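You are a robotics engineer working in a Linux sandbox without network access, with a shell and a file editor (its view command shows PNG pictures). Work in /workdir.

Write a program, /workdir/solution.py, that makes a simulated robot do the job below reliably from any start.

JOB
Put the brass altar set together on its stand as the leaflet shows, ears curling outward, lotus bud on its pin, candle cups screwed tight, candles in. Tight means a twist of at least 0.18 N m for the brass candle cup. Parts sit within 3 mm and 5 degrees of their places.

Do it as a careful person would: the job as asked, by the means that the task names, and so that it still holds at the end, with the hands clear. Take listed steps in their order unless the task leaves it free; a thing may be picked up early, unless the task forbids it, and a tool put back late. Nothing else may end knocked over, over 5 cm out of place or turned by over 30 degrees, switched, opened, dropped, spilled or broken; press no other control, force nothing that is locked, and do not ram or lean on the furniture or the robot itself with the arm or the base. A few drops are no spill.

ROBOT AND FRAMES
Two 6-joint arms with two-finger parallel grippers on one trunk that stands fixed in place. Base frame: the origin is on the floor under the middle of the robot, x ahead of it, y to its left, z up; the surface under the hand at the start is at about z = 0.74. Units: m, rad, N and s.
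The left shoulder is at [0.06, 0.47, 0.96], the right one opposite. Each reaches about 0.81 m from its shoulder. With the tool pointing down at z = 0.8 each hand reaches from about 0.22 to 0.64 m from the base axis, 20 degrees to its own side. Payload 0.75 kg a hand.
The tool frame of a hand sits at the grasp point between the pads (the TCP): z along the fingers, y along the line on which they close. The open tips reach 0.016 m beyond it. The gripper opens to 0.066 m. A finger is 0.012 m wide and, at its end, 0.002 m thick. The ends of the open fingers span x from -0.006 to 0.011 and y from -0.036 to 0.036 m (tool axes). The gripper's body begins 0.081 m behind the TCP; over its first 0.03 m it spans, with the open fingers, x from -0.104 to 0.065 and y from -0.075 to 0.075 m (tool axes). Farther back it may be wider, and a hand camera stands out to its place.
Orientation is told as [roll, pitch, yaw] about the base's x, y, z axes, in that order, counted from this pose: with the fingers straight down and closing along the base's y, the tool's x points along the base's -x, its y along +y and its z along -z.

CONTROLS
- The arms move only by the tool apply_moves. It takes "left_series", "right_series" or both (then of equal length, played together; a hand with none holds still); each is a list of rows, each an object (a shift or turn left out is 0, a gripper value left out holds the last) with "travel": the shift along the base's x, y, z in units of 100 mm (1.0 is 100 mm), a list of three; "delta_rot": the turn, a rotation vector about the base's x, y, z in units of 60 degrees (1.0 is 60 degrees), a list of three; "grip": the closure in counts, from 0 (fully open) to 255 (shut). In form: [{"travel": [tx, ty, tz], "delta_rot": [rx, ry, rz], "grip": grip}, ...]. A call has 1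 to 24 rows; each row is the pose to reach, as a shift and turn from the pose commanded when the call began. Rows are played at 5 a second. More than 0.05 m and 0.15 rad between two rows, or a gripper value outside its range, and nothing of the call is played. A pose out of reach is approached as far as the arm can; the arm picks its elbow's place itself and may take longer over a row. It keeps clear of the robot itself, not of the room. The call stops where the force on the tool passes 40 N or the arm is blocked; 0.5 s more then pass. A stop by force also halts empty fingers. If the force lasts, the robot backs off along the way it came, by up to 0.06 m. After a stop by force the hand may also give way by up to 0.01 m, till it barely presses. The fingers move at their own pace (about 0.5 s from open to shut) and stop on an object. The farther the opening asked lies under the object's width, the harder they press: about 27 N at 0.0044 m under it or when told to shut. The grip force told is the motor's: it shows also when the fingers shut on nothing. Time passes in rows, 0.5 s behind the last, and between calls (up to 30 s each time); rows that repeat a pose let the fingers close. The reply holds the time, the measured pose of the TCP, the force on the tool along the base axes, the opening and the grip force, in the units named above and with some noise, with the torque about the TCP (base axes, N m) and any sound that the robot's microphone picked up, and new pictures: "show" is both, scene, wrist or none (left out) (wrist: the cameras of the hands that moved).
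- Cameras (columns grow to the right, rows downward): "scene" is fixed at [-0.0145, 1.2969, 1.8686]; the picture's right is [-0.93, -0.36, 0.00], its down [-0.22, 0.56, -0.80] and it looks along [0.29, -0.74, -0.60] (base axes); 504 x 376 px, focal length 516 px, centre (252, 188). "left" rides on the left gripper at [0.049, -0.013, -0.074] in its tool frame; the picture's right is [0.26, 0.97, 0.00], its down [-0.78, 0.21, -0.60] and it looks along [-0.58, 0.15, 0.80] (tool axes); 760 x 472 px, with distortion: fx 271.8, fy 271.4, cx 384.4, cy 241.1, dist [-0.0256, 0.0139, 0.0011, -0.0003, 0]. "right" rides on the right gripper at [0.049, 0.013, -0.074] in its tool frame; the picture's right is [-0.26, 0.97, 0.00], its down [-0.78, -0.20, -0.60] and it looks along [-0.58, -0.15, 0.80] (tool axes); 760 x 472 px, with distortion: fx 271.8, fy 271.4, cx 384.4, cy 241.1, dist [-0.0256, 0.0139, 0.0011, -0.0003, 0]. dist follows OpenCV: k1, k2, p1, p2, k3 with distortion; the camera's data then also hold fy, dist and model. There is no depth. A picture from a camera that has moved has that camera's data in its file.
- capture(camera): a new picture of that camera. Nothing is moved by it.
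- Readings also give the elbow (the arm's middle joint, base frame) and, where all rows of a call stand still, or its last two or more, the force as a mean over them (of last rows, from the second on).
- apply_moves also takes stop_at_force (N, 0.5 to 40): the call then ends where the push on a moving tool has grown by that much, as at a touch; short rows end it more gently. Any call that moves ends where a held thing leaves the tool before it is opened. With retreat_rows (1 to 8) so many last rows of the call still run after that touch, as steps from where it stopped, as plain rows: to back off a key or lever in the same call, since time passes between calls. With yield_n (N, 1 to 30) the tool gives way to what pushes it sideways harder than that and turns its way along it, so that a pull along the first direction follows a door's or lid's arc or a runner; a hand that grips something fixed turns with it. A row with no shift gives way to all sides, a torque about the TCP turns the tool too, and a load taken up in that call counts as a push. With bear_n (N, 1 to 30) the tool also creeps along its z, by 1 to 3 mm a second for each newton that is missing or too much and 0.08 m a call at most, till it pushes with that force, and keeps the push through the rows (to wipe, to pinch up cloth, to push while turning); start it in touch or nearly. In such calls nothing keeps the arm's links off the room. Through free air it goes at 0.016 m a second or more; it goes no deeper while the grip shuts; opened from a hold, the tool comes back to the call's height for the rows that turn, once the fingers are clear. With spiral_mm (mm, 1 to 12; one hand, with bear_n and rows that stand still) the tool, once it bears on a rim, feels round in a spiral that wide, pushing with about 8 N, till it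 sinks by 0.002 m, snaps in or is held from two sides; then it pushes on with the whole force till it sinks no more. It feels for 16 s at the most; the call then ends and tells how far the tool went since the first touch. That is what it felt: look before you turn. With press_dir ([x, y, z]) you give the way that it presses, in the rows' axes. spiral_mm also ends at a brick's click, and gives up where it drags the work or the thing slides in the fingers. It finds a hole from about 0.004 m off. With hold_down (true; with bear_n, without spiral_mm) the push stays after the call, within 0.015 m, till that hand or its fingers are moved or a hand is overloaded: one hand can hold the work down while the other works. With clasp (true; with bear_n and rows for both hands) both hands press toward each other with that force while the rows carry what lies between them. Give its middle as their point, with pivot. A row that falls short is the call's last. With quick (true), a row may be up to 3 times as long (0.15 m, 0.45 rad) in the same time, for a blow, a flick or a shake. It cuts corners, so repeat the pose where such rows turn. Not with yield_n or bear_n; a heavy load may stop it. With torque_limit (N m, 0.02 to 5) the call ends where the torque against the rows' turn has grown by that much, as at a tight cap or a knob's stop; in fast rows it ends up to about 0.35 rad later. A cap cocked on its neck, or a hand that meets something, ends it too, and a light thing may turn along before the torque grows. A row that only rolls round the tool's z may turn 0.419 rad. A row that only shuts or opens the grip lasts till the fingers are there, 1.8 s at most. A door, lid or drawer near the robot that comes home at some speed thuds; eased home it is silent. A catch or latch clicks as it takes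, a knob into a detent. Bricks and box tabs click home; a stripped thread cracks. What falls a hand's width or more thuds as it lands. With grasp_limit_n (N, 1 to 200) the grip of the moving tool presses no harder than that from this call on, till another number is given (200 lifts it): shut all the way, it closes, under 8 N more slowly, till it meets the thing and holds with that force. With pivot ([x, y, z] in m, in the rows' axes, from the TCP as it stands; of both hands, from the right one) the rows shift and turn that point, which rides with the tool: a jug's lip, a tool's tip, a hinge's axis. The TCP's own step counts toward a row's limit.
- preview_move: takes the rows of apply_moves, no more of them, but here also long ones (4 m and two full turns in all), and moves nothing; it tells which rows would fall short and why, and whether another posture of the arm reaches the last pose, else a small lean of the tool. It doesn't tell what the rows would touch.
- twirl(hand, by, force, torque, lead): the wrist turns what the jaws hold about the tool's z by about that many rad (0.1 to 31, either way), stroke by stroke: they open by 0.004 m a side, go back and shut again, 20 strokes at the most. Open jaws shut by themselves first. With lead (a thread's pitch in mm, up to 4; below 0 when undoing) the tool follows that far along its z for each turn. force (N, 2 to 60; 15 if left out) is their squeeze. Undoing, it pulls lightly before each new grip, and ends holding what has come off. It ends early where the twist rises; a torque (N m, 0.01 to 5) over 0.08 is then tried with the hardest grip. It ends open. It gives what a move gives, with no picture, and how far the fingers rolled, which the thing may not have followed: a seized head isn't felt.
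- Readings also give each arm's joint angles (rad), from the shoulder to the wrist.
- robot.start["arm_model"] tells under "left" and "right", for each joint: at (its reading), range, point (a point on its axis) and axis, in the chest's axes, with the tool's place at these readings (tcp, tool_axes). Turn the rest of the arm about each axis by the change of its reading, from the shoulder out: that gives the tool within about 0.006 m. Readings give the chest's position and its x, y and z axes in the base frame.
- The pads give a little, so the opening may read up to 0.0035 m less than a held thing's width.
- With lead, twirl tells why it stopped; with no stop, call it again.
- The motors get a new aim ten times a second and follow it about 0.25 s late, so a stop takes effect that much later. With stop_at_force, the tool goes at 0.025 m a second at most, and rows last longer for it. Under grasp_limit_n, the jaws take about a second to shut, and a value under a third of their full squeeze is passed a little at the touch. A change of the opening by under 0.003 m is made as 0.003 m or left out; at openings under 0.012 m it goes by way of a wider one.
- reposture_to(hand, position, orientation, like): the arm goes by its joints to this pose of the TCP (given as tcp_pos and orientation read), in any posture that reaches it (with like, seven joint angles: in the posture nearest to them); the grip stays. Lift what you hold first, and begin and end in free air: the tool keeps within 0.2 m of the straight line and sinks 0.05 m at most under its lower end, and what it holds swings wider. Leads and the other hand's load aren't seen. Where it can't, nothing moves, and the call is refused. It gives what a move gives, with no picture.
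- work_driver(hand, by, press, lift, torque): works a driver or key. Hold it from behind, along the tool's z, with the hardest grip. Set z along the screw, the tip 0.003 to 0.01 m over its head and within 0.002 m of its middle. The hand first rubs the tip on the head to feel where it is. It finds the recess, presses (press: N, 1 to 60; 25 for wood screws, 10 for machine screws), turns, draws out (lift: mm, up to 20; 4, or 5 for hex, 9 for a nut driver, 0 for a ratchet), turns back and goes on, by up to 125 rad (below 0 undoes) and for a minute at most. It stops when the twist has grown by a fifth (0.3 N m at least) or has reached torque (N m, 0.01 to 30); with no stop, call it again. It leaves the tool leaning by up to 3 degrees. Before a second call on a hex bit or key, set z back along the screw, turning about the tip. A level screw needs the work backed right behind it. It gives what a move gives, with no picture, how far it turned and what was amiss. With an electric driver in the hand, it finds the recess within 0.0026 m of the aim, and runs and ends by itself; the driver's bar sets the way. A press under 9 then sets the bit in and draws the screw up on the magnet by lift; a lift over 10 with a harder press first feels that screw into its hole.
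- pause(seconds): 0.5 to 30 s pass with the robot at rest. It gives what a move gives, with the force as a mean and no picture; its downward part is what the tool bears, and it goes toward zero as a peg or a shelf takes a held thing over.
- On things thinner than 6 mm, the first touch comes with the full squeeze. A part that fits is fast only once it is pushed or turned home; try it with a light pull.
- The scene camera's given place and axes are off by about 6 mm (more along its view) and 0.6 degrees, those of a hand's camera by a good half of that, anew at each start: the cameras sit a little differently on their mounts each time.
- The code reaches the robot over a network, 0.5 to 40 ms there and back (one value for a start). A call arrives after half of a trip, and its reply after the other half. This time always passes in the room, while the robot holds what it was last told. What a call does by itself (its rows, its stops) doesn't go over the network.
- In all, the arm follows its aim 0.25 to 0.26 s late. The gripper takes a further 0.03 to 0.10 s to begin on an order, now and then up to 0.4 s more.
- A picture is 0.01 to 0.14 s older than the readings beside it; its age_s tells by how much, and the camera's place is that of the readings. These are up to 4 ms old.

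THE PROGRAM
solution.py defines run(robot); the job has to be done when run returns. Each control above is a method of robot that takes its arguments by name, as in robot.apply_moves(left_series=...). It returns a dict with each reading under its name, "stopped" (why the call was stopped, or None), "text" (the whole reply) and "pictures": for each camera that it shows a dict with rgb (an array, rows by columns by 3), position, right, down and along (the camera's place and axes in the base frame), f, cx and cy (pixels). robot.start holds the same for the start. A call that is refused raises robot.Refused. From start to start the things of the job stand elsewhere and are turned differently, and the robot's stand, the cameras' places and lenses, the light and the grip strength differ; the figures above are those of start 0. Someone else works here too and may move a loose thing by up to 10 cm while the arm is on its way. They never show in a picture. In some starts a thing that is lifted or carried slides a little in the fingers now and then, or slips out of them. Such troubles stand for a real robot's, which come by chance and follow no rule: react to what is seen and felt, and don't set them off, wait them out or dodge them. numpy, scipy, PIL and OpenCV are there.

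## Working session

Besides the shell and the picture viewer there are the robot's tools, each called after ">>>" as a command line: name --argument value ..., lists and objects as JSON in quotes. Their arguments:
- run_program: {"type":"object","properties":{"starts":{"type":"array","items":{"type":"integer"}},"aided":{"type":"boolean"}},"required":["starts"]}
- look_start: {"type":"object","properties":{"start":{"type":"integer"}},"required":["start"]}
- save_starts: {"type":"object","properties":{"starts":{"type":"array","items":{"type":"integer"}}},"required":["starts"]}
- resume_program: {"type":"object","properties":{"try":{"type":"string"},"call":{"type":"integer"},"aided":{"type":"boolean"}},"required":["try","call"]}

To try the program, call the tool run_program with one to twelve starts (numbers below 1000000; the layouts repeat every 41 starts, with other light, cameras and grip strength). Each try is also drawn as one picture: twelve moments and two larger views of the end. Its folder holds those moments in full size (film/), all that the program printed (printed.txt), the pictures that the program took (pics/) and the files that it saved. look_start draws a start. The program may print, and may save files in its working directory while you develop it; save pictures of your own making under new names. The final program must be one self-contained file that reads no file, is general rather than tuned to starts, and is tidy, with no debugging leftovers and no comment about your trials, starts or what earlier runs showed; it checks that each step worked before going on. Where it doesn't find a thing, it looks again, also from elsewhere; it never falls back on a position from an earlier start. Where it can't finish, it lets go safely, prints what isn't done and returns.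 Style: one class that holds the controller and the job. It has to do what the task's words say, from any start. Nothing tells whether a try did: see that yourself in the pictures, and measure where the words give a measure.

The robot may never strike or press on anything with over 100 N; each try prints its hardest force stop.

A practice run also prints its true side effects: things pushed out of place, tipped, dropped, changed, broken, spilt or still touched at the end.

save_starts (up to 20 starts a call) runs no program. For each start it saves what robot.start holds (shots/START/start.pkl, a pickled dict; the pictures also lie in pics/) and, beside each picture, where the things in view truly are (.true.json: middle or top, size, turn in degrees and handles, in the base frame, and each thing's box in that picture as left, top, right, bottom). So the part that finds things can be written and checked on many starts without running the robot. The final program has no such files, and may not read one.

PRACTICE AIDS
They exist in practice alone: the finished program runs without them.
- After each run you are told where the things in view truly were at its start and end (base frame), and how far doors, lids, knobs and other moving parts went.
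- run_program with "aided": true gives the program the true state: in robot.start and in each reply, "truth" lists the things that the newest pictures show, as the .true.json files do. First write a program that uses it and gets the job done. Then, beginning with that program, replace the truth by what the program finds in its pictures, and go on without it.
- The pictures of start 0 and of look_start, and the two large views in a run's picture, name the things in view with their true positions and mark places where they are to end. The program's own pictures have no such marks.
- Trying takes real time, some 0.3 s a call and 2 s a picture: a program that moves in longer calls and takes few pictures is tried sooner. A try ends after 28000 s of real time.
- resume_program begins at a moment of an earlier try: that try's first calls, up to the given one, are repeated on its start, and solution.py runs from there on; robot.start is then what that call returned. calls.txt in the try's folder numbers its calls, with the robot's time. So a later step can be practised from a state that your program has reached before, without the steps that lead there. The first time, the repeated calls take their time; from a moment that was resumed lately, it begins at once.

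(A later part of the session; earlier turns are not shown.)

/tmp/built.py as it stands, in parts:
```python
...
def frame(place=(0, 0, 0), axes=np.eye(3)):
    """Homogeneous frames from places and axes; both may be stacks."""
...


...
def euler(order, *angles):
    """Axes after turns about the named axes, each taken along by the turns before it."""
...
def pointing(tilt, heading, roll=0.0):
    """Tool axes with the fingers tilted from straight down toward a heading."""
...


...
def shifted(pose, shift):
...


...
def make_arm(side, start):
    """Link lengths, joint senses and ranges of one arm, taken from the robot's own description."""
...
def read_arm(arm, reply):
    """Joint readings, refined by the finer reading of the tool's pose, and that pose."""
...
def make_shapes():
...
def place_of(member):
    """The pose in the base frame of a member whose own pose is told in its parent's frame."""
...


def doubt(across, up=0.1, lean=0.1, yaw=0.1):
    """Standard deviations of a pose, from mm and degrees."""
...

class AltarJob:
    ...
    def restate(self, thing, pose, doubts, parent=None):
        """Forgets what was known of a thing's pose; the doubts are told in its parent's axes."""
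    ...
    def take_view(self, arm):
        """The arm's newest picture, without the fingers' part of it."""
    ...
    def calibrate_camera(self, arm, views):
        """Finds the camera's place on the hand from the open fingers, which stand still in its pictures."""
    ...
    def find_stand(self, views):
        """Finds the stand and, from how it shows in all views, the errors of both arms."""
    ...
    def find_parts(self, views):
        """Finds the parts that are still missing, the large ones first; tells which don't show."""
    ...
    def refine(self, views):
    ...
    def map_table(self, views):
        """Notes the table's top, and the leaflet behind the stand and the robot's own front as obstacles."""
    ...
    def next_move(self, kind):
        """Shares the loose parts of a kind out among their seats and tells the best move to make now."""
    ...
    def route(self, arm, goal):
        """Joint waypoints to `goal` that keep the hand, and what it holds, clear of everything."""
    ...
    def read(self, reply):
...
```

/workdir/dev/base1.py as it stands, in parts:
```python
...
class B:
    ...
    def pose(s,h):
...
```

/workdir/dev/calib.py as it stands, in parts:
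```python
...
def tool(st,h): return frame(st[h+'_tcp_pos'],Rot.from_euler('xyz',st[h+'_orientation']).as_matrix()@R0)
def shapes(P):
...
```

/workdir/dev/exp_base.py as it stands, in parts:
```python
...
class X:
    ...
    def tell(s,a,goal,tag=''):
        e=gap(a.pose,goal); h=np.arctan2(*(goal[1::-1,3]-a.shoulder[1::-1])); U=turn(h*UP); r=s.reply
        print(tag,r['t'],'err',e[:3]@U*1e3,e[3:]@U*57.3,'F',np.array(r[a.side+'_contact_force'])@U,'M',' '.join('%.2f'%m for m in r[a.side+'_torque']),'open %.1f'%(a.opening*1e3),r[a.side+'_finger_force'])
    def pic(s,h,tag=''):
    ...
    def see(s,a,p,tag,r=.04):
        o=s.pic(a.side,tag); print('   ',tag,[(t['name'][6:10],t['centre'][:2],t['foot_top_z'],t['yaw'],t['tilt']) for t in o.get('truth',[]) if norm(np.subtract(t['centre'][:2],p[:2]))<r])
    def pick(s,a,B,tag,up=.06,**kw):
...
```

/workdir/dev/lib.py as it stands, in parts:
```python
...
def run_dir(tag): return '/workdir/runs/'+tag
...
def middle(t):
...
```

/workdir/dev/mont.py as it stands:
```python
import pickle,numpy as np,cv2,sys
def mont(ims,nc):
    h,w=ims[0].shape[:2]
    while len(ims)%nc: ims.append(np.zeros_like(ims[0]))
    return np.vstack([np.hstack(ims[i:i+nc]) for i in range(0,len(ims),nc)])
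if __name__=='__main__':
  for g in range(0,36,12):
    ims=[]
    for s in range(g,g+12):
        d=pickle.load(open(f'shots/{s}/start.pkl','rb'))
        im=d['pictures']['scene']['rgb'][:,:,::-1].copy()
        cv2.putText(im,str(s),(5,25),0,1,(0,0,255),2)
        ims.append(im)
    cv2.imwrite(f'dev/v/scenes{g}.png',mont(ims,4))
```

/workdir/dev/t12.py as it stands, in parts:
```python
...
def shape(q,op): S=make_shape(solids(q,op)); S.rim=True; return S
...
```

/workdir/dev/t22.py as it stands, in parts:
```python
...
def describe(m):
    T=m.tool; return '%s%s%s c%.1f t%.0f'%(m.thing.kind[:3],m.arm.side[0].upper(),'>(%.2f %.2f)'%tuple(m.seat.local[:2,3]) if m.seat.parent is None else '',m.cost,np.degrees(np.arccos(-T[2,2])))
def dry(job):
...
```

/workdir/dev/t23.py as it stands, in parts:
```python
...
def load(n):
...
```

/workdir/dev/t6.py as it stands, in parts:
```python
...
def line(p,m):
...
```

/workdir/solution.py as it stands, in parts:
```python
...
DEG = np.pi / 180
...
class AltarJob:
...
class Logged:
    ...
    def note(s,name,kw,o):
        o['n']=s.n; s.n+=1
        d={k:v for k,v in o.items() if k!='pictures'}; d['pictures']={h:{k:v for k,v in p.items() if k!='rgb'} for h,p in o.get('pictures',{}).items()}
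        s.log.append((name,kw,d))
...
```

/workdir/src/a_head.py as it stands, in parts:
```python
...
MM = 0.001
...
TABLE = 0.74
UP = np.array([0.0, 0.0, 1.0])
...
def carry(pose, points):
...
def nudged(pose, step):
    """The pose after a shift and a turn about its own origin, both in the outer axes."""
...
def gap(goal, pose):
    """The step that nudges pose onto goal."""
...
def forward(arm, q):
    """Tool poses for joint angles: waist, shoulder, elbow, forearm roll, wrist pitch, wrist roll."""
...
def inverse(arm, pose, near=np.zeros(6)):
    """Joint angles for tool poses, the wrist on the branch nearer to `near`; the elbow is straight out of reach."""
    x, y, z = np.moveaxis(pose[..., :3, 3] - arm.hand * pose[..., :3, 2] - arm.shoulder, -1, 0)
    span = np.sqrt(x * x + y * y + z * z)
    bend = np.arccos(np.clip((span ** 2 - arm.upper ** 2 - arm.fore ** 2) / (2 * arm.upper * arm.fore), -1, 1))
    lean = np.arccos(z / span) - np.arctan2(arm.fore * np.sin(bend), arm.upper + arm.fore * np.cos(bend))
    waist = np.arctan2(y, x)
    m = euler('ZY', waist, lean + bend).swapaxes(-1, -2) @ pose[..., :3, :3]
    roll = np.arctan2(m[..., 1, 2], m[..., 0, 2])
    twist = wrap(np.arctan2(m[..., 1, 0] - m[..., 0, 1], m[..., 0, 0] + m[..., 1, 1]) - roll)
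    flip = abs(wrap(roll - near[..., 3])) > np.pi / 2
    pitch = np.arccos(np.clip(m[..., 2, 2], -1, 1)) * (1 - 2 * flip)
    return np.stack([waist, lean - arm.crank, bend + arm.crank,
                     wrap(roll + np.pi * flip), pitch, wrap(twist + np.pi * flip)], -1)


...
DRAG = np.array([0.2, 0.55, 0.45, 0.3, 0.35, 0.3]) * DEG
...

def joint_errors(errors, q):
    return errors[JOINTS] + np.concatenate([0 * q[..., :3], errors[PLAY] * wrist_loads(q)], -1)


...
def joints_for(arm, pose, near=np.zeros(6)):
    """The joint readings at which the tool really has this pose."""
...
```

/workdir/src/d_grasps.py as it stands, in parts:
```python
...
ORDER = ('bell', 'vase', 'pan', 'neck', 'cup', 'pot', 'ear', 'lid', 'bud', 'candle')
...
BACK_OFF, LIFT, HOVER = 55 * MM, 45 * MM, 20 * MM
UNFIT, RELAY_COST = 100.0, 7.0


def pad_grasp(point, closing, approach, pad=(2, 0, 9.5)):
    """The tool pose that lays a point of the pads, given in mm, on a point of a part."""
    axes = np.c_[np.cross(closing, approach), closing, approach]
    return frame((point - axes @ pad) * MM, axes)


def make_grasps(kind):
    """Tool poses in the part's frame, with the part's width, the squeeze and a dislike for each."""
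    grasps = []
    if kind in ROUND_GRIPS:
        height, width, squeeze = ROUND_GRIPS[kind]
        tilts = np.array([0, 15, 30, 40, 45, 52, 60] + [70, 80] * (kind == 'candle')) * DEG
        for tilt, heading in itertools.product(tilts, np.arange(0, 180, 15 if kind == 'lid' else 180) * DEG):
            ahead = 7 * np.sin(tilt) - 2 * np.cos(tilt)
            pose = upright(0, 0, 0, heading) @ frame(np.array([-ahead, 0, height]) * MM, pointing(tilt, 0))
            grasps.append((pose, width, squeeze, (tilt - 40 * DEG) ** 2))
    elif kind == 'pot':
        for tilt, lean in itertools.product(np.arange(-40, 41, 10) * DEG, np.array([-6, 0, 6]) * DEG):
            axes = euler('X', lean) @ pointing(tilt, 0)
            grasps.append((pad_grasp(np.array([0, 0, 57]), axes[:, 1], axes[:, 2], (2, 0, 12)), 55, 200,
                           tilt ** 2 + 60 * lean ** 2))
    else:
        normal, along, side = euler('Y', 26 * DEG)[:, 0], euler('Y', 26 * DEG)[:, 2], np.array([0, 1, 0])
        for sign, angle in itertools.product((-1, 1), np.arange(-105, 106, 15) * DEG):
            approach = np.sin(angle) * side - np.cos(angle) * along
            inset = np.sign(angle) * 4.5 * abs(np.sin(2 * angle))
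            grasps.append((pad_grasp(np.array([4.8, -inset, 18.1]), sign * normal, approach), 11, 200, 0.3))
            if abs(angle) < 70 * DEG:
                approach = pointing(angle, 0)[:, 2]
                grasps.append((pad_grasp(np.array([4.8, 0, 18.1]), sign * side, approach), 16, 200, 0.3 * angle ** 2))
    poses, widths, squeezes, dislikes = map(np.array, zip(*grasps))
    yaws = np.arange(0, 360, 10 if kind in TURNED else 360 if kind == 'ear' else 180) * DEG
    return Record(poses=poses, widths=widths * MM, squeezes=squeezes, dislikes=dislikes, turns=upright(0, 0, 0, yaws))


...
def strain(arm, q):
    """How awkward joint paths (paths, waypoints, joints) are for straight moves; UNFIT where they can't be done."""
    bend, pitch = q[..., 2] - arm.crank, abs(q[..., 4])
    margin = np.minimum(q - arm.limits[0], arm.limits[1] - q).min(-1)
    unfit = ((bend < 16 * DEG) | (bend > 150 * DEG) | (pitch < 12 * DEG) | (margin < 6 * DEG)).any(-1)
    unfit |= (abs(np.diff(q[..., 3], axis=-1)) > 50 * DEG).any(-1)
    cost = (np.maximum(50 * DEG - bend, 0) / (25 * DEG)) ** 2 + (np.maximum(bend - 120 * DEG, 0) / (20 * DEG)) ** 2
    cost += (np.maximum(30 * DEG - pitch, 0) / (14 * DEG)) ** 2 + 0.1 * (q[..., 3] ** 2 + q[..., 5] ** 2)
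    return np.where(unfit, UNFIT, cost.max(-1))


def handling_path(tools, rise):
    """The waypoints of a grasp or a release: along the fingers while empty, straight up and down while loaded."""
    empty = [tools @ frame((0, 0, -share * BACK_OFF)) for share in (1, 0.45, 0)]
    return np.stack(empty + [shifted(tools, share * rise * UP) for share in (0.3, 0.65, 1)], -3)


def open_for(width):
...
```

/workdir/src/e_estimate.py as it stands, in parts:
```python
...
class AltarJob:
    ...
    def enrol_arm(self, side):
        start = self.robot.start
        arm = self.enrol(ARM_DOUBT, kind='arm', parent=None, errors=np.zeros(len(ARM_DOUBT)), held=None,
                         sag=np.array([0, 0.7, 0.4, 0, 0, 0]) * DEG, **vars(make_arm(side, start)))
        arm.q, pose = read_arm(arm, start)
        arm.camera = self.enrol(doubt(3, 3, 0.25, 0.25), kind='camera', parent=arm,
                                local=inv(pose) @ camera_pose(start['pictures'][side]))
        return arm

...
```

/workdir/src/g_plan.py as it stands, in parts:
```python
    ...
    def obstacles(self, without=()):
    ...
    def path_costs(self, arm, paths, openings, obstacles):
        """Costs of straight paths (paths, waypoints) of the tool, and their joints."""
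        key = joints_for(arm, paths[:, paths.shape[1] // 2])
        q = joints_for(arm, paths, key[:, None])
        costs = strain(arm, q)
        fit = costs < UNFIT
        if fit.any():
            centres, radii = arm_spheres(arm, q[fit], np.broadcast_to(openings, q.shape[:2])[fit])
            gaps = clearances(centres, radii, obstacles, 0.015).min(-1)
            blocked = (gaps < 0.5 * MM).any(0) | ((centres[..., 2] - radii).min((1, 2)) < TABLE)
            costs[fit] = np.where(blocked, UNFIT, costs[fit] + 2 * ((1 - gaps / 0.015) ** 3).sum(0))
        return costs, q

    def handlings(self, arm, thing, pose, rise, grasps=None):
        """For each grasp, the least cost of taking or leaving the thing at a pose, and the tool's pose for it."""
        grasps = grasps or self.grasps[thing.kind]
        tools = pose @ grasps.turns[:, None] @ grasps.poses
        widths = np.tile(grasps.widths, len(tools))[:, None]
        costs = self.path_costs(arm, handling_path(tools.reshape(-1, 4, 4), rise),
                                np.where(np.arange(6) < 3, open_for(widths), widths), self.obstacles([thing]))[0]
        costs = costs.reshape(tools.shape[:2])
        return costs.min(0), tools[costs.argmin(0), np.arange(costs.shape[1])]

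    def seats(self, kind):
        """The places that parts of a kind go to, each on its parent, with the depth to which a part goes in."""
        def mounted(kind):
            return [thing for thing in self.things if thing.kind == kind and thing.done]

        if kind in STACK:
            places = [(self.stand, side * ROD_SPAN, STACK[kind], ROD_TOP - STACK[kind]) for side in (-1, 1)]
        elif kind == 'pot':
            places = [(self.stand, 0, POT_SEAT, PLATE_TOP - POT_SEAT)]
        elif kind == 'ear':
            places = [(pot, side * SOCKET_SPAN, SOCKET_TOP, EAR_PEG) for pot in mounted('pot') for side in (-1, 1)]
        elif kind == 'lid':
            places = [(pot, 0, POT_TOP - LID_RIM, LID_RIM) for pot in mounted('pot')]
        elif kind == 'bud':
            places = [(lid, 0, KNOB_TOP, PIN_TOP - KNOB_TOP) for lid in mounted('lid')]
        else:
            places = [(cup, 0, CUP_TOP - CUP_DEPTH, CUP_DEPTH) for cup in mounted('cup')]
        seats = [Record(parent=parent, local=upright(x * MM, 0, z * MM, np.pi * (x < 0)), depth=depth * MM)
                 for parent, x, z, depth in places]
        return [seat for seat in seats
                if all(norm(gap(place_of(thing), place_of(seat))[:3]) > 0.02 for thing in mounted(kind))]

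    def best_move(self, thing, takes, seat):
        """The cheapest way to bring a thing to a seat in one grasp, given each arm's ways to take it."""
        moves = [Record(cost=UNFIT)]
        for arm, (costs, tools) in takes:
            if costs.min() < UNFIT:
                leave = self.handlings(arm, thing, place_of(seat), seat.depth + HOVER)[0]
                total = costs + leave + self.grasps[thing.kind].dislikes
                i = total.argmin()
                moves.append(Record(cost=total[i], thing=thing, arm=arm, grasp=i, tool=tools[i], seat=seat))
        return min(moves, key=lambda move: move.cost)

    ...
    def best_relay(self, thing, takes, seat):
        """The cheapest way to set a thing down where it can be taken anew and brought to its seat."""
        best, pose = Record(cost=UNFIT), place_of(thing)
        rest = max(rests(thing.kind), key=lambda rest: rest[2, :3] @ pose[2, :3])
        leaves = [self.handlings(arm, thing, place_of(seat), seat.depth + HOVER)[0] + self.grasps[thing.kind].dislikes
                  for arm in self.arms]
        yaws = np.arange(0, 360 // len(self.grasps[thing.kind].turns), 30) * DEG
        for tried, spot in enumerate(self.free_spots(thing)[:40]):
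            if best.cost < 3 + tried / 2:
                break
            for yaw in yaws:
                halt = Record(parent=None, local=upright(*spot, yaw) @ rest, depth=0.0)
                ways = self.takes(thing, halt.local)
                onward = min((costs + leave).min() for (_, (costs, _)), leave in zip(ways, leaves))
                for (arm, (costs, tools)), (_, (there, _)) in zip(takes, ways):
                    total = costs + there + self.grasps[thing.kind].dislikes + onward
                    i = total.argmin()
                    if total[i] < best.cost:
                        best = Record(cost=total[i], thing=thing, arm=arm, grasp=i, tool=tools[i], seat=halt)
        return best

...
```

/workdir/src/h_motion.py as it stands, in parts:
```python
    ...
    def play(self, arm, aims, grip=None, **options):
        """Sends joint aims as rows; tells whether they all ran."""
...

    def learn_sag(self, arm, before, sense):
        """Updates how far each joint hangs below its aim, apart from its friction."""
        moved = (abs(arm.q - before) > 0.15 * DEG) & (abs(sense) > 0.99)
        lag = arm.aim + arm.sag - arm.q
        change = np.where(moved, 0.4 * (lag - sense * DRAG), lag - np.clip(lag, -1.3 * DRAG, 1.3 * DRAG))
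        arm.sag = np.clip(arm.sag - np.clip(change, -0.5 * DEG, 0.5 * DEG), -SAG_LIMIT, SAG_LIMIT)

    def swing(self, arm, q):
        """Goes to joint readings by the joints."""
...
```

```bash
cd /workdir && python3 - <<'E'
import re
p='src/d_grasps.py'; s=open(p).read()
s=s.replace("""np.array([0, 15, 30, 40, 45, 52, 60] + [70, 80] * (kind == 'candle'))""","""np.array([0, 12, 22, 30, 37, 44, 51, 58] + [68, 78] * (kind == 'candle'))""")
s=s.replace("""        for tilt, lean in itertools.product(np.arange(-40, 41, 10) * DEG, np.array([-6, 0, 6]) * DEG):
            axes = euler('X', lean) @ pointing(tilt, 0)
            grasps.append((pad_grasp(np.array([0, 0, 57]), axes[:, 1], axes[:, 2], (2, 0, 12)), 55, 200,
                           tilt ** 2 + 60 * lean ** 2))
""","""        for tilt in np.arange(-40, 41, 10) * DEG:
            _, closing, approach = pointing(tilt, 0).T
            grasps.append((pad_grasp(np.array([0, 0, 57]), closing, approach, (2, 0, 12)), 55, 200, tilt ** 2))
        for tilt, side in itertools.product(np.arange(0, 41, 10) * DEG, (-1, 1)):
            _, closing, approach = pointing(tilt, side * np.pi / 2).T
            point = np.array([46.6, side * 10 * np.sin(tilt), 55 + 7 * np.sin(tilt)])
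            grasps.append((pad_grasp(point, closing, approach, (2, 0, 12)), 21, 200, 2.5))
""")
s=s.replace("""    yaws = np.arange(0, 360, 10 if kind in TURNED else 360 if kind == 'ear' else 180) * DEG
""","""    yaws = np.arange(0, 360, 7.5 if kind in TURNED else 360 if kind == 'ear' else 180) * DEG
""")
s=s.replace("(margin < 6 * DEG)).any(-1)","(margin < 1.2 * DEG)).any(-1)")
s=s.replace("""0.1 * (q[..., 3] ** 2 + q[..., 5] ** 2)
""","""0.1 * (q[..., 3] ** 2 + q[..., 5] ** 2)
    cost += (np.maximum(8 * DEG - margin, 0) / (7 * DEG)) ** 2
""")
s=s.replace('''def handling_path(tools, rise):
    """The waypoints of a grasp or a release: along the fingers while empty, straight up and down while loaded."""
    empty = [tools @ frame((0, 0, -share * BACK_OFF)) for share in (1, 0.45, 0)]
''','''def handling_path(tools, away, rise):
    """The waypoints of a grasp or a release: along `away` while empty, straight up and down while loaded."""
    empty = [shifted(tools, share * BACK_OFF * away) for share in (1, 0.45, 0)]
''')
open(p,'w').write(s)
p='src/g_plan.py'; s=open(p).read()
a=s.index("    def handlings("); b=s.index("    def seats(")
s=s[:a]+'''    def handlings(self, arm, thing, pose, rise, grasps=None):
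        """For each grasp, the least cost of taking or leaving the thing at a pose, and the tool's path for it."""
        grasps = grasps or self.grasps[thing.kind]
        tools = pose @ grasps.turns[:, None] @ grasps.poses
        aways = [-tools[..., :3, 2]] + [pose[:3, 2]] * (thing.kind != 'ear')
        paths = np.concatenate([handling_path(tools, away, rise) for away in aways])
        widths = np.tile(grasps.widths, len(paths))[:, None]
        costs = self.path_costs(arm, paths.reshape(-1, 6, 4, 4), np.where(np.arange(6) < 3, open_for(widths), widths),
                                self.obstacles([thing])).reshape(paths.shape[:2])
        costs[len(tools):] += 0.3
        return costs.min(0), paths[costs.argmin(0), np.arange(costs.shape[1])]

'''+s[b:]
s=s.replace('''"""Costs of straight paths (paths, waypoints) of the tool, and their joints."""''','''"""Costs of straight paths (paths, waypoints) of the tool."""''').replace("        return costs, q\n","        return costs\n")
s=s.replace("for arm, (costs, tools) in takes:","for arm, (costs, paths) in takes:").replace("tool=tools[i]","path=paths[i]").replace("for (arm, (costs, tools)), (_","for (arm, (costs, paths)), (_")
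open(p,'w').write(s)
E
sed -i 's/T=m.tool;/T=m.path[2];/' dev/t22.py; cd dev; export OMP_NUM_THREADS=1; python3 t22.py 0 > /tmp/a0 2>&1 & python3 t22.py 1 > /tmp/a1 2>&1; wait; cat /tmp/a0 /tmp/a1
```

```text
012_start0 [ 0.53 -0.04] 0.20725281800058026 0.30000000000000016
   belL c1.5 t58 | belR c1.2 t58 | vasL c0.4 t22 | vasR c2.1 t37 | panL c0.1 t22 | panR c0.2 t22 | necR c1.0 t22 | necL c1.1 t58 | cupL c0.2 t22 | cupL>(0.30 -0.00) c0.9 t0 | cupR c0.3 t22 | potR c2.6 t30 | earR c4.3 t15 | earR c4.5 t39 | lidR c0.4 t30 | budR c0.4 t44 | canR c0.4 t22 | canR c1.0 t58 10
012_start2 [0.43 0.01] 0.1906725017121042 0.17000000000000004
   belR c1.0 t58 | belL c2.1 t37 | vasR c0.2 t12 | vasL c0.3 t12 | panL c0.2 t22 | panR c0.5 t0 | necR c1.1 t12 | necL c1.1 t0 | cupL c0.7 t0 | cupL c0.5 t51 | potL c0.4 t10 | earR c2.1 t30 | FAIL ear | lidR c0.1 t22 | budR c0.5 t22 | canR c0.5 t0 | canR c1.2 t51 18
012_start8 [0.58 0.06] 0.20038325449610683 0.3500000000000002
   belL c1.3 t37 | belR c1.7 t37 | vasL c0.3 t22 | FAIL vase | panL c0.3 t22 | panR c0.6 t37 | necL c1.0 t22 | necR c1.6 t44 | cupL c0.1 t30 | cupL c1.6 t58 | potL c3.1 t30 | earR c4.0 t51 | earR>(0.35 -0.00) c1.8 t15 | earL c1.3 t15 | lidL c0.1 t37 | budR c1.3 t58 | canR c0.4 t51 | canL c1.0 t78 16
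012_start22 [ 0.58 -0.05] 0.20690382075596048 0.3400000000000002
   belL c1.3 t37 | belR c1.3 t37 | vasL c0.5 t44 | FAIL vase | panL c0.2 t37 | panR c0.4 t22 | necL c1.3 t44 | FAIL neck | cupR c0.1 t22 | cupL c0.3 t44 | potR c2.9 t40 | earR c5.0 t40 | earR>(0.35 -0.03) c1.8 t0 | earL c1.4 t30 | lidR c0.7 t51 | budR c0.3 t37 | canR c0.5 t22 | canR c2.2 t68 26
012_start1 [ 0.48 -0.05] 0.18310036562215287 0.22000000000000008
   belL c1.4 t58 | belR c1.4 t58 | vasL c0.3 t12 | vasR c0.5 t12 | panL c0.3 t12 | panR c0.4 t12 | necL c1.2 t30 | necR c2.0 t30 | cupL c0.3 t12 | cupR c0.4 t12 | potL c3.5 t40 | earR c2.4 t0 | earR c3.8 t15 | lidR c0.3 t22 | budR c0.9 t12 | canR c0.6 t0 | canR c1.0 t51 11
012_start4 [0.59 0.1 ] 0.1864064817932004 0.3500000000000002
   belL c1.3 t58 | belR c1.4 t51 | vasL c0.1 t30 | vasR c0.4 t44 | panL c0.0 t30 | panR c0.5 t44 | necR c1.3 t44 | necL c1.5 t37 | cupL c0.6 t58 | cupL c0.6 t22 | potL c3.3 t20 | earL c1.4 t15 | earR c3.9 t51 | lidL c0.5 t37 | budL c0.2 t30 | canR c0.3 t51 | canL c0.1 t37 7
012_start10 [ 0.59 -0.04] 0.18106948706647485 0.3500000000000002
   belL c1.2 t58 | belR c1.2 t37 | vasR c0.1 t22 | vasL c0.5 t37 | panL c0.3 t30 | panR c0.2 t22 | necR c1.1 t58 | necL c1.1 t58 | cupR c0.1 t37 | cupL c0.4 t30 | potL>(0.35 0.08) c3.1 t0 | potR c3.0 t40 | earR c3.7 t40 | earR>(0.35 -0.00) c2.0 t0 | earL c1.4 t15 | lidR c0.5 t44 | FAIL bud | canR c0.5 t30 | canR c1.8 t68 18
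012_start36 [0.58 0.06] 0.1647862353541416 0.3500000000000002
   belR c1.5 t37 | belL c1.4 t58 | vasL c0.2 t22 | vasR c0.3 t37 | panR c0.5 t37 | panL c2.0 t30 | necR c1.4 t37 | necL c1.2 t58 | cupL c0.6 t30 | cupL c1.2 t58 | potL c3.1 t30 | earR c3.9 t40 | earR>(0.35 -0.00) c1.6 t15 | earL c1.3 t15 | lidL c0.2 t37 | budR c1.2 t58 | canR c0.4 t44 | canR>(0.35 -0.00) c0.4 t12 | canL c0.2 t22 8
```

```bash
cd /workdir && cat >> src/h_motion.py <<'E'

    def follow(self, arm, poses, free=True):
        """Leads the tool through true poses, with each joint's aim ahead by its friction and its sag."""
        before, path = arm.q, joints_for(arm, poses, arm.q)
        sense = np.clip(np.diff(np.vstack([before, path]), axis=0) * len(path) / (0.08 * DEG), -1, 1)
        ran = self.play(arm, np.clip(path + sense * DRAG - arm.sag, *arm.limits))
        if ran and free:
            self.learn_sag(arm, before, sense[-1])
        return ran

    def glide(self, arm, goal, free=True):
        way = gap(goal, arm.local)
        count = int(max(norm(way[:3]) / 0.01, norm(way[3:]) / 0.08)) + 1
        return self.follow(arm, nudged(arm.local, np.linspace(0, way, count + 1)[1:]), free)

    def settle(self, arm, goal):
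        for _ in range(3):
            self.glide(arm, goal)
            if norm(gap(goal, arm.local)[:3]) < 1.2 * MM:
                break

    def travel(self, arm, goal):
        """Goes to joint readings round everything, in swings short enough to stay near the straight line."""
        for q in self.route(arm, goal):
            for via in np.linspace(arm.q, q, int(abs(q - arm.q)[:3].max() / (60 * DEG)) + 2)[1:]:
                self.swing(arm, via)

    def make_way(self, arm):
        for other in self.arms:
            if other is not arm and abs(other.q - PARK).max() > 5 * DEG:
                self.travel(other, PARK)

    def grip(self, arm, opening, squeeze=200):
        self.play(arm, [arm.aim] * 2, grip=255 * (1 - opening / 0.066), grasp_limit_n=squeeze)
E
cat > src/i_work.py <<'E'

    # ------------------------------------------------------------ looking

    def snap(self, arm):
        self.play(arm, arm.aim, show='wrist')
        return self.take_view(arm)

    def loosen(self, thing, doubts):
        self.spread[thing.slot, thing.slot] += np.diag(doubts ** 2)

    def look(self, arm, target):
        """Corrects the estimate with a new picture; tells whether the target is where it was thought to be."""
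        view = self.snap(arm)
        for thing in sorted(self.things, key=lambda thing: (thing is target, -thing.shape.radius)):
            if thing is target or norm(place_of(thing)[:3, 3] - view.pose[:3, 3]) < 0.4:
                found = self.observe(view, thing)
        return found.taken

    def survey(self):
        """Tours the table with each hand's camera and finds the stand and the parts."""
        views = [self.take_view(arm) for arm in self.arms]
        self.swing(self.arms[1], PARK)
        for arm in self.arms:
            side = np.sign(arm.shoulder[1])
            for x, y, z, tilt, heading, roll in TOUR:
                axes = pointing(tilt * DEG, -side * heading * DEG, -side * roll * DEG)
                self.swing(arm, inverse(arm, frame((x, side * y, z), axes)))
                views.append(self.snap(arm))
            self.swing(arm, PARK)
        for arm in self.arms:
            self.calibrate_camera(arm, [view for view in views if view.arm is arm])
        self.find_stand(views)
        self.find_parts(views)
        self.refine(views)
        self.map_table(views)
        self.read(self.reply)

    # ------------------------------------------------------------ taking and leaving parts

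    def pick(self, move):
        arm, thing, grasps = move.arm, move.thing, self.grasps[move.thing.kind]
        width, path = grasps.widths[move.grasp], inv(place_of(thing)) @ move.path
        self.make_way(arm)
        self.travel(arm, joints_for(arm, move.path[0], joints_for(arm, move.path[2])))
        self.grip(arm, open_for(width))
        for waypoint in path[:2]:
            self.glide(arm, place_of(thing) @ waypoint)
            self.loosen(thing, doubt(1.5, 0, 0, 0 if thing.kind in TURNED else 2))
            if not self.look(arm, thing):
                raise RuntimeError(f'a {thing.kind} is not where it was')
        self.glide(arm, place_of(thing) @ shifted(path[2], 0.3 * gap(path[1], path[2])[:3]))
        self.settle(arm, place_of(thing) @ path[2])
        self.grip(arm, 0, grasps.squeezes[move.grasp])
        if arm.opening < 0.4 * width:
            raise RuntimeError(f'the fingers missed a {thing.kind}')
        hold = inv(arm.local) @ place_of(thing)
        hold[1, 3] -= (hold @ path[2])[1, 3]
        self.restate(thing, arm.local @ hold, IN_HAND, arm)
        arm.held, start = thing, arm.local
        for share in (0.4, 1):
            self.glide(arm, shifted(start, share * LIFT * UP), free=share == 1)
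        self.check_hold(arm)

    def check_hold(self, arm):
        self.loosen(arm.held, IN_HAND / 2)
        if not self.look(arm, arm.held):
            raise RuntimeError(f'a {arm.held.kind} has slipped')

    def lower(self, arm, goal, height, depth):
        """Lowers the held part from a height over its seat until it meets something; tells the height left."""
        while True:
            near = height > depth - 6 * MM or height < 14 * MM
            height -= 3 * MM if near else 8 * MM
            self.glide(arm, goal(height), free=False)
            left = arm.local[2, 3] - goal(0)[2, 3]
            if left - height > 3 * MM or height < -8 * MM:
                return left

    def put(self, move):
        arm, thing, seat = move.arm, move.thing, move.seat
        held = Record(poses=inv(thing.local)[None], widths=np.array([arm.opening]), turns=self.grasps[thing.kind].turns)
        (cost,), (path,) = self.handlings(arm, thing, place_of(seat), seat.depth + HOVER, held)
        if cost >= UNFIT:
            raise RuntimeError(f'a {thing.kind} sits badly in the fingers')
        rest, away = inv(place_of(seat)) @ path[2] @ thing.local, gap(path[0], path[2])[:3]
        self.travel(arm, joints_for(arm, path[5], joints_for(arm, path[2])))
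        self.check_hold(arm)
        for offset in SEARCH:
            def goal(height):
                return shifted(place_of(seat) @ rest, [*offset, height]) @ inv(thing.local)

            self.glide(arm, goal(seat.depth + 9 * MM))
            self.check_hold(arm)
            self.settle(arm, goal(seat.depth + 3 * MM))
            if self.lower(arm, goal, seat.depth + 3 * MM, seat.depth) < 3 * MM:
                break
        else:
            raise RuntimeError(f'a {thing.kind} does not go in')
        self.glide(arm, arm.local, free=False)
        self.let_go(arm, seat.parent, away)
        thing.done = seat.parent is not None

    def let_go(self, arm, parent, away):
        thing, start = arm.held, arm.local
        self.restate(thing, place_of(thing), doubt(1.5, 2, 3, 0.1 if thing.kind in TURNED else 3), parent)
        self.grip(arm, open_for(arm.opening))
        arm.held = None
        for share in (0.45, 1):
            self.glide(arm, shifted(start, share * away))
        return self.look(arm, thing)
E
python3 - <<'E'
p='/workdir/src/d_grasps.py'; s=open(p).read()
s=s.replace("UNFIT, RELAY_COST = 100.0, 7.0\n","""UNFIT, RELAY_COST = 100.0, 7.0
PARK = np.array([0, -15, 100, 0, 75, 0]) * DEG
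TOUR = (  # the left tool's place, tilt, inward heading and roll for each picture of the table; mirrored for the right
    (0.37, 0.17, 1, -20, -20, -10), (0.33, 0.24, 1, -15, 30, 0), (0.39, 0.28, 1, -25, 40, -10),
    (0.35, 0.21, 1, -25, 80, -10), (0.48, 0.27, 1, -20, 70, 10), (0.48, 0.25, 1, -25, 90, -30),
    (0.44, 0.40, 1, -15, 60, -30), (0.40, 0.28, 1.02, 25, 55, 0))
IN_HAND = np.array([1.5 * MM, 0.6 * MM, 1.5 * MM, 2 * DEG, 4 * DEG, 2 * DEG])
SEARCH = np.array([(0, 0), (0, 0), (1.5, 0), (-1.5, 0), (0, 1.5), (0, -1.5), (2, 2), (-2, -2), (2, -2), (-2, 2)]) * MM
""")
open(p,'w').write(s)
E
cat > dev/overlay.py <<'E'

import pickle,time,os,traceback
np.set_printoptions(suppress=True,precision=1,linewidth=200)
K6=np.array([1e3]*3+[57.3]*3)
class Logged:
    def __init__(s,robot,first=0):
        s.r=robot; s.start=robot.start; s.Refused=robot.Refused; s.log=[]; s.n=first-1; s.note('start',{},robot.start)
    def note(s,name,kw,o):
        s.n+=1; o['n']=s.n
        d={k:v for k,v in o.items() if k!='pictures'}; d['pictures']={h:{k:v for k,v in p.items() if k!='rgb'} for h,p in o.get('pictures',{}).items()}
        s.log.append((name,kw,d))
        if o.get('stopped') or 'out of reach' in o.get('text',''): print('   !! #%d'%s.n,o.get('stopped'),[l for l in o['text'].split('\n') if 'reach' in l])
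        for l in o.get('text','').split('\n'):
            if 'sound' in l.lower() or 'heard' in l.lower(): print('   ~~ #%d'%s.n,l)
    def __getattr__(s,name):
        def f(**kw):
            try: o=getattr(s.r,name)(**kw)
            except s.Refused as e: s.n+=1; print('   !! refused',e); raise
            s.note(name,kw,o); return o
        return f
    def save(s): pickle.dump(s.log,open('log.pkl','wb'))
def state_of(job):
    d={k:v for k,v in vars(job).items() if k not in('robot','shapes','grasps','reply','views')}
    return d
class Dev(AltarJob):
    verbose=True
    def checkpoint(s,tag=''):
        n=s.robot.n; os.makedirs('ck',exist_ok=True); import gzip
        pickle.dump(state_of(s),gzip.open('ck/%d.pkl'%n,'wb',1)); print('CK #%d t=%.0f'%(n,s.reply['t']),tag)
    def truth_near(s,thing):
        c=carry(place_of(thing),thing.shape.middle[None])[0]
        T=[t for t in s.reply.get('truth',[]) if thing.kind in t['name'] and not(thing.kind=='candle' and 'cup' in t['name'])]
        if not T: return ''
        t=min(T,key=lambda t:norm(t['centre']-c)); return 'true %s z%s tilt %s yaw %s'%(np.array(t['centre'][:2])*1e3,np.array(t.get('foot_top_z',0))*1e3-740,t.get('tilt'),t.get('yaw'))
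    def observe(s,view,thing,*a,**k):
        before=thing.local; f=AltarJob.observe(s,view,thing,*a,**k); s.seen.append((thing,f,before)); return f
    def snap(s,arm):
        s.seen=[]; v=AltarJob.snap(s,arm); s.last=v; return v
    def look(s,arm,target,*a,**k):
        r=AltarJob.look(s,arm,target,*a,**k); T=place_of(target)
        s.looks.append(Record(n=s.robot.n,side=arm.side,pose=s.last.pose,tool=arm.local,opening=arm.opening,things=[(t.kind,place_of(t)) for t in s.things],target=s.things.index(target) if target in s.things else -1))
        f=[f for t,f,b in s.seen if t is target][-1]; st=[f for t,f,b in s.seen if t is s.stand]
        bad=' '.join('%s:%.2f'%(t.kind,f.support) for t,f,b in s.seen if f.count>30 and not f.taken and t is not target)
        print('  look #%d %s sup %.2f n%d sur %.1f step %s | stand %s | at %s lean %.1f'%(s.robot.n,target.kind,f.support,f.count,f.surprise,f.step*K6,'%.2f %.1f'%(st[0].support,st[0].surprise) if st else '',(T[:3,3]-TABLE*UP)*1e3,np.degrees(np.arccos(min(1,T[2,2])))),s.truth_near(target),('bad '+bad) if bad else '')
        return r
    def glide(s,arm,goal,*a,**k):
        r=AltarJob.glide(s,arm,goal,*a,**k)
        if s.verbose: print('    glide #%d z %.1f err %s F %s'%(s.robot.n,goal[2,3]*1e3-740,gap(arm.local,goal)*K6,np.array(s.reply[arm.side+'_contact_force'])))
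        return r
    def grip(s,arm,*a,**k):
        AltarJob.grip(s,arm,*a,**k); print('    grip #%d open %.1f force %.1f'%(s.robot.n,arm.opening*1e3,s.reply[arm.side+'_finger_force']))
    def pick(s,m):
        T=m.path[2]; print('PICK %s %s at %s cost %.1f tilt %.0f head %.0f -> %s %s'%(m.thing.kind,m.arm.side,place_of(m.thing)[:2,3]*1e3,m.cost,np.degrees(np.arccos(-T[2,2])),np.degrees(np.arctan2(T[1,2],T[0,2])),'relay' if m.seat.parent is None else 'seat',place_of(m.seat)[:2,3]*1e3))
        return AltarJob.pick(s,m)
def begin(robot,resume=None):
    if resume:
        import gzip
        tag,n=resume; job=Dev.__new__(Dev); vars(job).update(pickle.load(gzip.open('/workdir/runs/%s/ck/%d.pkl'%(tag,n))))
        job.robot=Logged(robot,n); job.shapes=make_shapes(); job.grasps={k:make_grasps(k) for k in ORDER}; job.seen=[]; job.looks=[]
        for t in job.things: t.shape=job.shapes[t.kind]
        job.read(robot.start)
    else:
        Dev.seen=[]; job=Dev(Logged(robot)); job.looks=[]; job.seen=[]
    return job
_state_of=state_of
def state_of(job): return {k:v for k,v in _state_of(job).items() if k not in('seen','looks','last')}
def finish(job):
    job.robot.save(); pickle.dump(job.looks,open('looks.pkl','wb'))
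E
cat > dev/e5.py <<'E'
def run(robot):
    job=begin(robot)
    try:
        job.survey()
        for kind in ORDER[:4]:
            while job.seats(kind):
                job.checkpoint(kind); m=job.next_move(kind); job.pick(m); job.put(m)
        job.checkpoint('end')
    except Exception: traceback.print_exc(file=__import__('sys').stdout)
    finish(job)
E
cat > build.sh <<'E'
#!/bin/bash
cd /workdir
if [ -z "$1" ]; then cat src/[a-z]_*.py > solution.py; else cat src/[a-z]_*.py dev/overlay.py dev/$1.py > solution.py; fi
python3 -m pyflakes solution.py 2>/dev/null | head; python3 -c "import ast;ast.parse(open('/workdir/solution.py').read())"; wc -l solution.py
E
chmod +x build.sh; ./build.sh e5; grep -n "SimpleNamespace\|Record" src/a_head.py | head -3
```

```text
1347 solution.py
3:from types import SimpleNamespace as Record
84:    return Record(
```

>>> run_program --starts '[1]' --aided true

```text
start 1: the program ran to its end; ended at 72 s after 49 calls; force stops 0; side effects: altar bell0 is still touched; picture: runs/013_start1/film.png
truly, at the start (base frame, m): brass bell piece middle [0.553, 0.244, 0.755], turned -31.0 degrees; brass vase piece middle [0.395, -0.309, 0.763], turned -50.0 degrees; brass drip pan middle [0.462, 0.276, 0.747], turned 14.0 degrees; brass neck piece middle [0.588, -0.033, 0.752], turned -19.0 degrees; red altar candle middle [0.245, -0.249, 0.775], turned -84.0 degrees; brass censer ear middle [0.283, -0.175, 0.748], turned -76.0 degrees; brass bell piece middle [0.575, -0.406, 0.755], turned 80.0 degrees; brass vase piece middle [0.4, 0.201, 0.763], turned -72.0 degrees; brass drip pan middle [0.492, -0.437, 0.747], turned 70.0 degrees; brass neck piece middle [0.35, -0.133, 0.752], turned 5.0 degrees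; red altar candle middle [0.249, -0.293, 0.775], turned -84.0 degrees; brass censer ear middle [0.262, -0.412, 0.774], turned -84.0 degrees; brass censer pot middle [0.295, 0.257, 0.777], turned -76.0 degrees; brass censer lid middle [0.342, -0.045, 0.765], turned 0.0 degrees; brass lotus bud middle [0.592, -0.153, 0.758], turned 1.0 degrees; brass candle cup middle [0.316, 0.063, 0.757], turned -166.0 degrees
truly, at the end (base frame, m): brass bell piece middle [0.549, 0.246, 0.789], turned -30.0 degrees; brass vase piece middle [0.395, -0.309, 0.763], turned -50.0 degrees; brass drip pan middle [0.462, 0.276, 0.747], turned 14.0 degrees; brass neck piece middle [0.588, -0.033, 0.752], turned -19.0 degrees; red altar candle middle [0.245, -0.249, 0.775], turned -84.0 degrees; brass censer ear middle [0.283, -0.175, 0.748], turned -76.0 degrees; brass bell piece middle [0.575, -0.406, 0.755], turned 80.0 degrees; brass vase piece middle [0.4, 0.201, 0.763], turned -72.0 degrees; brass drip pan middle [0.492, -0.437, 0.747], turned 70.0 degrees; brass neck piece middle [0.35, -0.133, 0.752], turned 5.0 degrees; red altar candle middle [0.249, -0.293, 0.775], turned -84.0 degrees; brass censer ear middle [0.262, -0.412, 0.774], turned -84.0 degrees; brass censer pot middle [0.295, 0.257, 0.777], turned -76.0 degrees; brass censer lid middle [0.342, -0.045, 0.765], turned 0.0 degrees; brass lotus bud middle [0.592, -0.153, 0.758], turned 1.0 degrees; brass candle cup middle [0.316, 0.063, 0.757], turned -166.0 degrees
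t=38 bell
PICK bell left at [554.4 237.4] cost 1.4 tilt 58 head -60 -> seat [478.   88.7]
    grip #38 open 62.1 force 0.0
    glide #39 z 50.1 err [-0.3  1.2 -1.2  0.1 -0.   0. ] F [ 2.7  0.7 -2.7]
  look #40 bell sup 0.45 n147 sur 1.5 step [-0.6 -2.  -0.5 -0.1 -0.1 -0.2] | stand  | at [553.9 236.   -0. ] lean 0.0 true [553. 244.] z[ 0. 30.] tilt 0 yaw -31.0 
    glide #41 z 34.1 err [ 1.7 -1.1 -1.1 -0.   0.4  0.1] F [-2.8  1.3  2.2]
  look #42 bell sup 0.52 n183 sur 2.6 step [ 0.1 -0.2 -0.9  0.4  0.4 -0.1] | stand 0.62 1.2 | at [554.  236.5  -0.1] lean 0.0 true [553. 244.] z[ 0. 30.] tilt 0 yaw -31.0 
    glide #43 z 24.9 err [ 0.9 -0.8 -0.8  0.   0.   0.1] F [-2.9  0.6  1.8]
    glide #44 z 20.9 err [-0.7 -0.1 -0.8  0.1  0.1  0. ] F [-3.3  0.6  2. ]
    grip #45 open 44.5 force 32.3
    glide #46 z 38.2 err [ -4.8   0.9 -11.4   0.5   1.1  -0.3] F [ 3.8 -1.7 -6.6]
    glide #47 z 65.2 err [ -4.    1.4 -10.6   0.7   1.4   0. ] F [ 3.5  0.  -6.7]
  look #48 bell sup 0.52 n160 sur 0.7 step [ 0.4 -0.7  0.5 -1.3  0.1  0.1] | stand 0.43 1.4 | at [550.2 238.   34.7] lean 1.5 true [549. 246.] z[33. 64.] tilt 1 yaw -30.0 
   !! refused it found no way there; nothing moved
Traceback (most recent call last):
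  File "solution.py", line 1344, in run
    job.checkpoint(kind); m=job.next_move(kind); job.pick(m); job.put(m)
                                                              ~~~~~~~^^^
  File "solution.py", line 1245, in put
    self.travel(arm, joints_for(arm, path[5], joints_for(arm, path[2])))
    ~~~~~~~~~~~^^^^^^^^^^^^^^^^^^^^^^^^^^^^^^^^^^^^^^^^^^^^^^^^^^^^^^^^^
  File "solution.py", line 1151, in travel
    self.swing(arm, via)
    ~~~~~~~~~~^^^^^^^^^^
  File "solution.py", line 1120, in swing
    self.read(self.robot.reposture_to(
              ~~~~~~~~~~~~~~~~~~~~~~~^
  File "solution.py", line 1286, in f
    try: o=getattr(s.r,name)(**kw)
           ~~~~~~~~~~~~~~~~~^^^^^^
Refused: it found no way there; nothing moved
```

```bash
cd /workdir/dev; tail -5 ../runs/013_start1/calls.txt | cut -c1-400; cat > t24.py <<'E'
from lib import *
tag=sys.argv[1]; a,b=int(sys.argv[2]),int(sys.argv[3])
L=pickle.load(open(run_dir(tag)+'/log.pkl','rb')); st=pickle.load(open(run_dir('012_start0')+'/log.pkl','rb'))[0][2] if 'arm_model' not in L[0][2] else L[0][2]
arms={h:make_arm(h,st) for h in('left','right')}; cmd={}
for n,kw,o in L:
    h=kw.get('hand') or next((k[:-7] for k in kw if k.endswith('_series')),None)
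    if not h: continue
    A=arms[h]; q,T=read_arm(A,o)
    if n=='reposture_to': cmd[h]=frame(kw['position'],Rotation.from_euler('xyz',kw['orientation']).as_matrix()@pointing(0,0))
    elif n=='apply_moves' and h in cmd:
        r=kw[h+'_series'][-1]; cmd[h]=nudged(cmd[h],np.r_[np.array(r['travel'])/10,np.array(r['delta_rot'])*60*DEG])
    if a<=o['n']<=b and h in cmd: print(o['n'],n[:5],h,len(kw.get(h+'_series',[])),'t %.1f'%o['t'],'q',np.degrees(q),'lag',np.degrees(inverse(A,cmd[h],q)-q),'F',o[h+'_contact_force'],o[h+'_torque'])
E
python3 t24.py 013_start1 36 50
```

```text
44 67.2 s apply_moves
45 68.8 s apply_moves
46 69.8 s apply_moves
47 71.2 s apply_moves
48 72.0 s apply_moves
36 repos left 0 t 59.7 q [ -6.43  39.93 110.39  77.28 -44.02 -34.72] lag [ 0.17 -0.23 -0.19  0.6  -0.44 -0.54] F [1.2, -0.5, 0.8] [0.08, 0.03, 0.06]
37 repos left 0 t 60.5 q [ -5.94  39.96 109.87  78.23 -44.03 -35.5 ] lag [ 0.24 -0.97 -0.65 -0.22 -0.11  0.14] F [-1.0, 0.2, -0.5] [-0.09, 0.01, -0.08]
38 apply left 2 t 61.5 q [ -5.81  39.95 109.89  78.22 -44.01 -35.5 ] lag [ 0.12 -0.97 -0.68 -0.2  -0.13  0.14] F [-1.9, -0.7, 0.0] [0.02, -0.03, -0.06]
39 apply left 1 t 62.3 q [ -5.82  39.96 110.28  77.68 -44.04 -34.81] lag [-0.26 -1.43 -0.01 -0.41 -0.02  0.15] F [2.7, 0.7, -2.7] [0.1, 0.06, 0.02]
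40 apply left 1 t 63.0 q [ -5.8   39.96 110.29  77.68 -44.04 -34.8 ] lag [-0.27 -1.43 -0.01 -0.42 -0.02  0.15] F [2.8, -0.4, -2.6] [0.15, 0.02, 0.02]
41 apply left 4 t 64.5 q [ -9.19  43.79 104.74  76.4  -41.82 -37.29] lag [-0.08 -0.56 -0.3  -0.73  0.06  0.51] F [-2.8, 1.3, 2.2] [-0.05, -0.06, -0.08]
42 apply left 1 t 65.3 q [ -9.19  43.79 104.73  76.38 -41.79 -37.28] lag [-0.09 -0.56 -0.28 -0.7   0.02  0.51] F [-3.6, 1.2, 1.9] [-0.07, -0.04, -0.13]
43 apply left 2 t 66.4 q [-10.8   46.1  101.91  75.49 -40.84 -37.33] lag [-0.04 -0.57 -0.39 -0.37  0.06  0.15] F [-2.9, 0.6, 1.8] [-0.07, -0.02, -0.11]
44 apply left 1 t 67.2 q [-11.38  46.97 101.    75.07 -40.54 -37.32] lag [-0.06 -0.47 -0.66 -0.31  0.09 -0.11] F [-3.3, 0.6, 2.0] [-0.09, -0.01, -0.09]
45 apply left 2 t 68.8 q [-11.45  46.99 100.95  74.57 -40.3  -37.21] lag [ 0.02 -0.5  -0.61  0.19 -0.16 -0.22] F [-3.5, 1.2, 2.3] [-0.11, 0.03, -0.08]
46 apply left 2 t 69.8 q [-11.44  45.33 101.98  76.97 -39.82 -39.89] lag [ 0.1  -2.72  0.24 -0.14  0.13 -0.08] F [3.8, -1.7, -6.6] [-0.14, -0.04, -0.02]
47 apply left 4 t 71.2 q [-11.49  40.95 103.19  80.59 -38.7  -44.92] lag [ 0.13 -2.43  0.12 -0.33 -0.33  0.44] F [3.5, 0.0, -6.7] [-0.16, 0.0, -0.03]
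48 apply left 1 t 72.0 q [-11.48  40.95 103.19  80.68 -38.72 -44.89] lag [ 0.13 -2.43  0.12 -0.41 -0.31  0.4 ] F [3.6, 0.0, -6.2] [-0.12, 0.04, -0.03]
```

```bash
cd /workdir && python3 - <<'E'
p='src/h_motion.py'; s=open(p).read()
a=s.index("    def learn_sag("); b=s.index("    def glide(")
s=s[:a]+'''    def lead(self, arm, path):
        """Aims that lie ahead of a joint path by each joint's friction and sag, and the joints' last senses."""
        sense = np.clip(np.diff(np.vstack([arm.q, path]), axis=0) * len(path) / (0.08 * DEG), -1, 1)
        return np.clip(path + arm.lags[:, 0] + sense * arm.lags[:, 1], *arm.limits), sense[-1]

    def learn_lags(self, arm, miss, sense, moved):
        """Kalman update of each joint's sag and friction from how far it fell short of its goal."""
        arm.lag_spread += LAG_DOUBT[:, None] ** 2 * np.diag([1, 0.05]) * (0.02 + min(moved, 1))
        rows = np.c_[np.ones(6), sense]
        gain = (arm.lag_spread * rows[:, None]).sum(2)
        total = (gain * rows).sum(1) + LAGS[:, 1] ** 2 * (0.05 + min(moved, 0.5) + 2 * (1 - abs(sense)))
        change = gain * (np.clip(miss, -DEG, DEG) / total)[:, None]
        arm.lags = np.clip(arm.lags + change, LAGS - 2.5 * LAG_DOUBT, LAGS + 2.5 * LAG_DOUBT)
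        arm.lag_spread -= gain[:, :, None] * gain[:, None] / total[:, None, None]

    def swing(self, arm, q):
        """Goes to joint readings by the joints."""
        moved, ((aim,), sense) = norm(q - arm.q), self.lead(arm, q[None])
        pose, like = forward(arm, aim), np.zeros(7)
        like[arm.index] = aim * arm.sense
        self.read(self.robot.reposture_to(
            hand=arm.side, position=pose[:3, 3].tolist(), like=like.tolist(),
            orientation=Rotation.from_matrix(pose[:3, :3] @ pointing(0, 0).T).as_euler('xyz').tolist()))
        arm.aim = arm.q if self.reply['stopped'] else aim
        if not self.reply['stopped']:
            self.learn_lags(arm, q - arm.q, sense, moved)

    def follow(self, arm, poses, free=True):
        """Leads the tool through true poses; where it is free of contact, the joints' lags are learnt."""
        path = joints_for(arm, poses, arm.q)
        moved, (aims, sense) = norm(path[-1] - arm.q), self.lead(arm, path)
        ran = self.play(arm, aims)
        if ran and free:
            self.learn_lags(arm, path[-1] - arm.q, sense, moved)
        return ran

'''+s[b:]
s=s.replace("int(abs(q - arm.q)[:3].max() / (60 * DEG))","int(abs(q - arm.q).max() / (50 * DEG))")
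open(p,'w').write(s)
p='src/a_head.py'; s=open(p).read()
a=s.index("DRAG ="); b=s.index("\n\ndef joint_errors")
s=s[:a]+'''LAGS = np.array([[0, -0.9, -0.4, 0, 0, 0], [0.2, 0.6, 0.45, 0.3, 0.3, 0.3]]).T * DEG  # each joint's sag and friction
LAG_DOUBT = np.array([[0.1, 0.8, 0.6, 0.35, 0.5, 0.2], [0.08, 0.22, 0.17, 0.12, 0.12, 0.12]]).T * DEG
'''+s[b:]
open(p,'w').write(s)
p='src/e_estimate.py'; s=open(p).read()
s=s.replace("sag=np.array([0, 0.7, 0.4, 0, 0, 0]) * DEG, **vars","lags=LAGS, lag_spread=LAG_DOUBT[:, None] ** 2 * np.eye(2), **vars")
open(p,'w').write(s)
p='src/h_motion.py'; s=open(p).read()
s=s.replace("np.diag([1, 0.05]) * (0.02","np.diag([1, 0.3]) * (0.02")
s=s.replace("""grasp_limit_n=squeeze)
""","""grasp_limit_n=squeeze)
        arm.lag_spread[:, 0, 0] += (LAG_DOUBT[:, 0] / 2) ** 2
""")
open(p,'w').write(s)
p='dev/overlay.py'; s=open(p).read()
s=s.replace("    def grip(s,","""    def swing(s,arm,q):
        q0=arm.q
        try: AltarJob.swing(s,arm,q)
        except s.robot.Refused: print('   from',np.degrees(q0),'to',np.degrees(q)); raise
        if s.verbose: print('    swing #%d %s q %s miss %s'%(s.robot.n,arm.side,np.degrees(q).round().astype(int),np.degrees(q-arm.q)))
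    def grip(s,""").replace("np.array(s.reply[arm.side+'_contact_force'])))","np.array(s.reply[arm.side+'_contact_force'])),'lags',*['%.2f/%.2f'%tuple(x) for x in np.degrees(arm.lags[1:3])])")
open(p,'w').write(s)
E
./build.sh e5
```

```text
1360 solution.py
```

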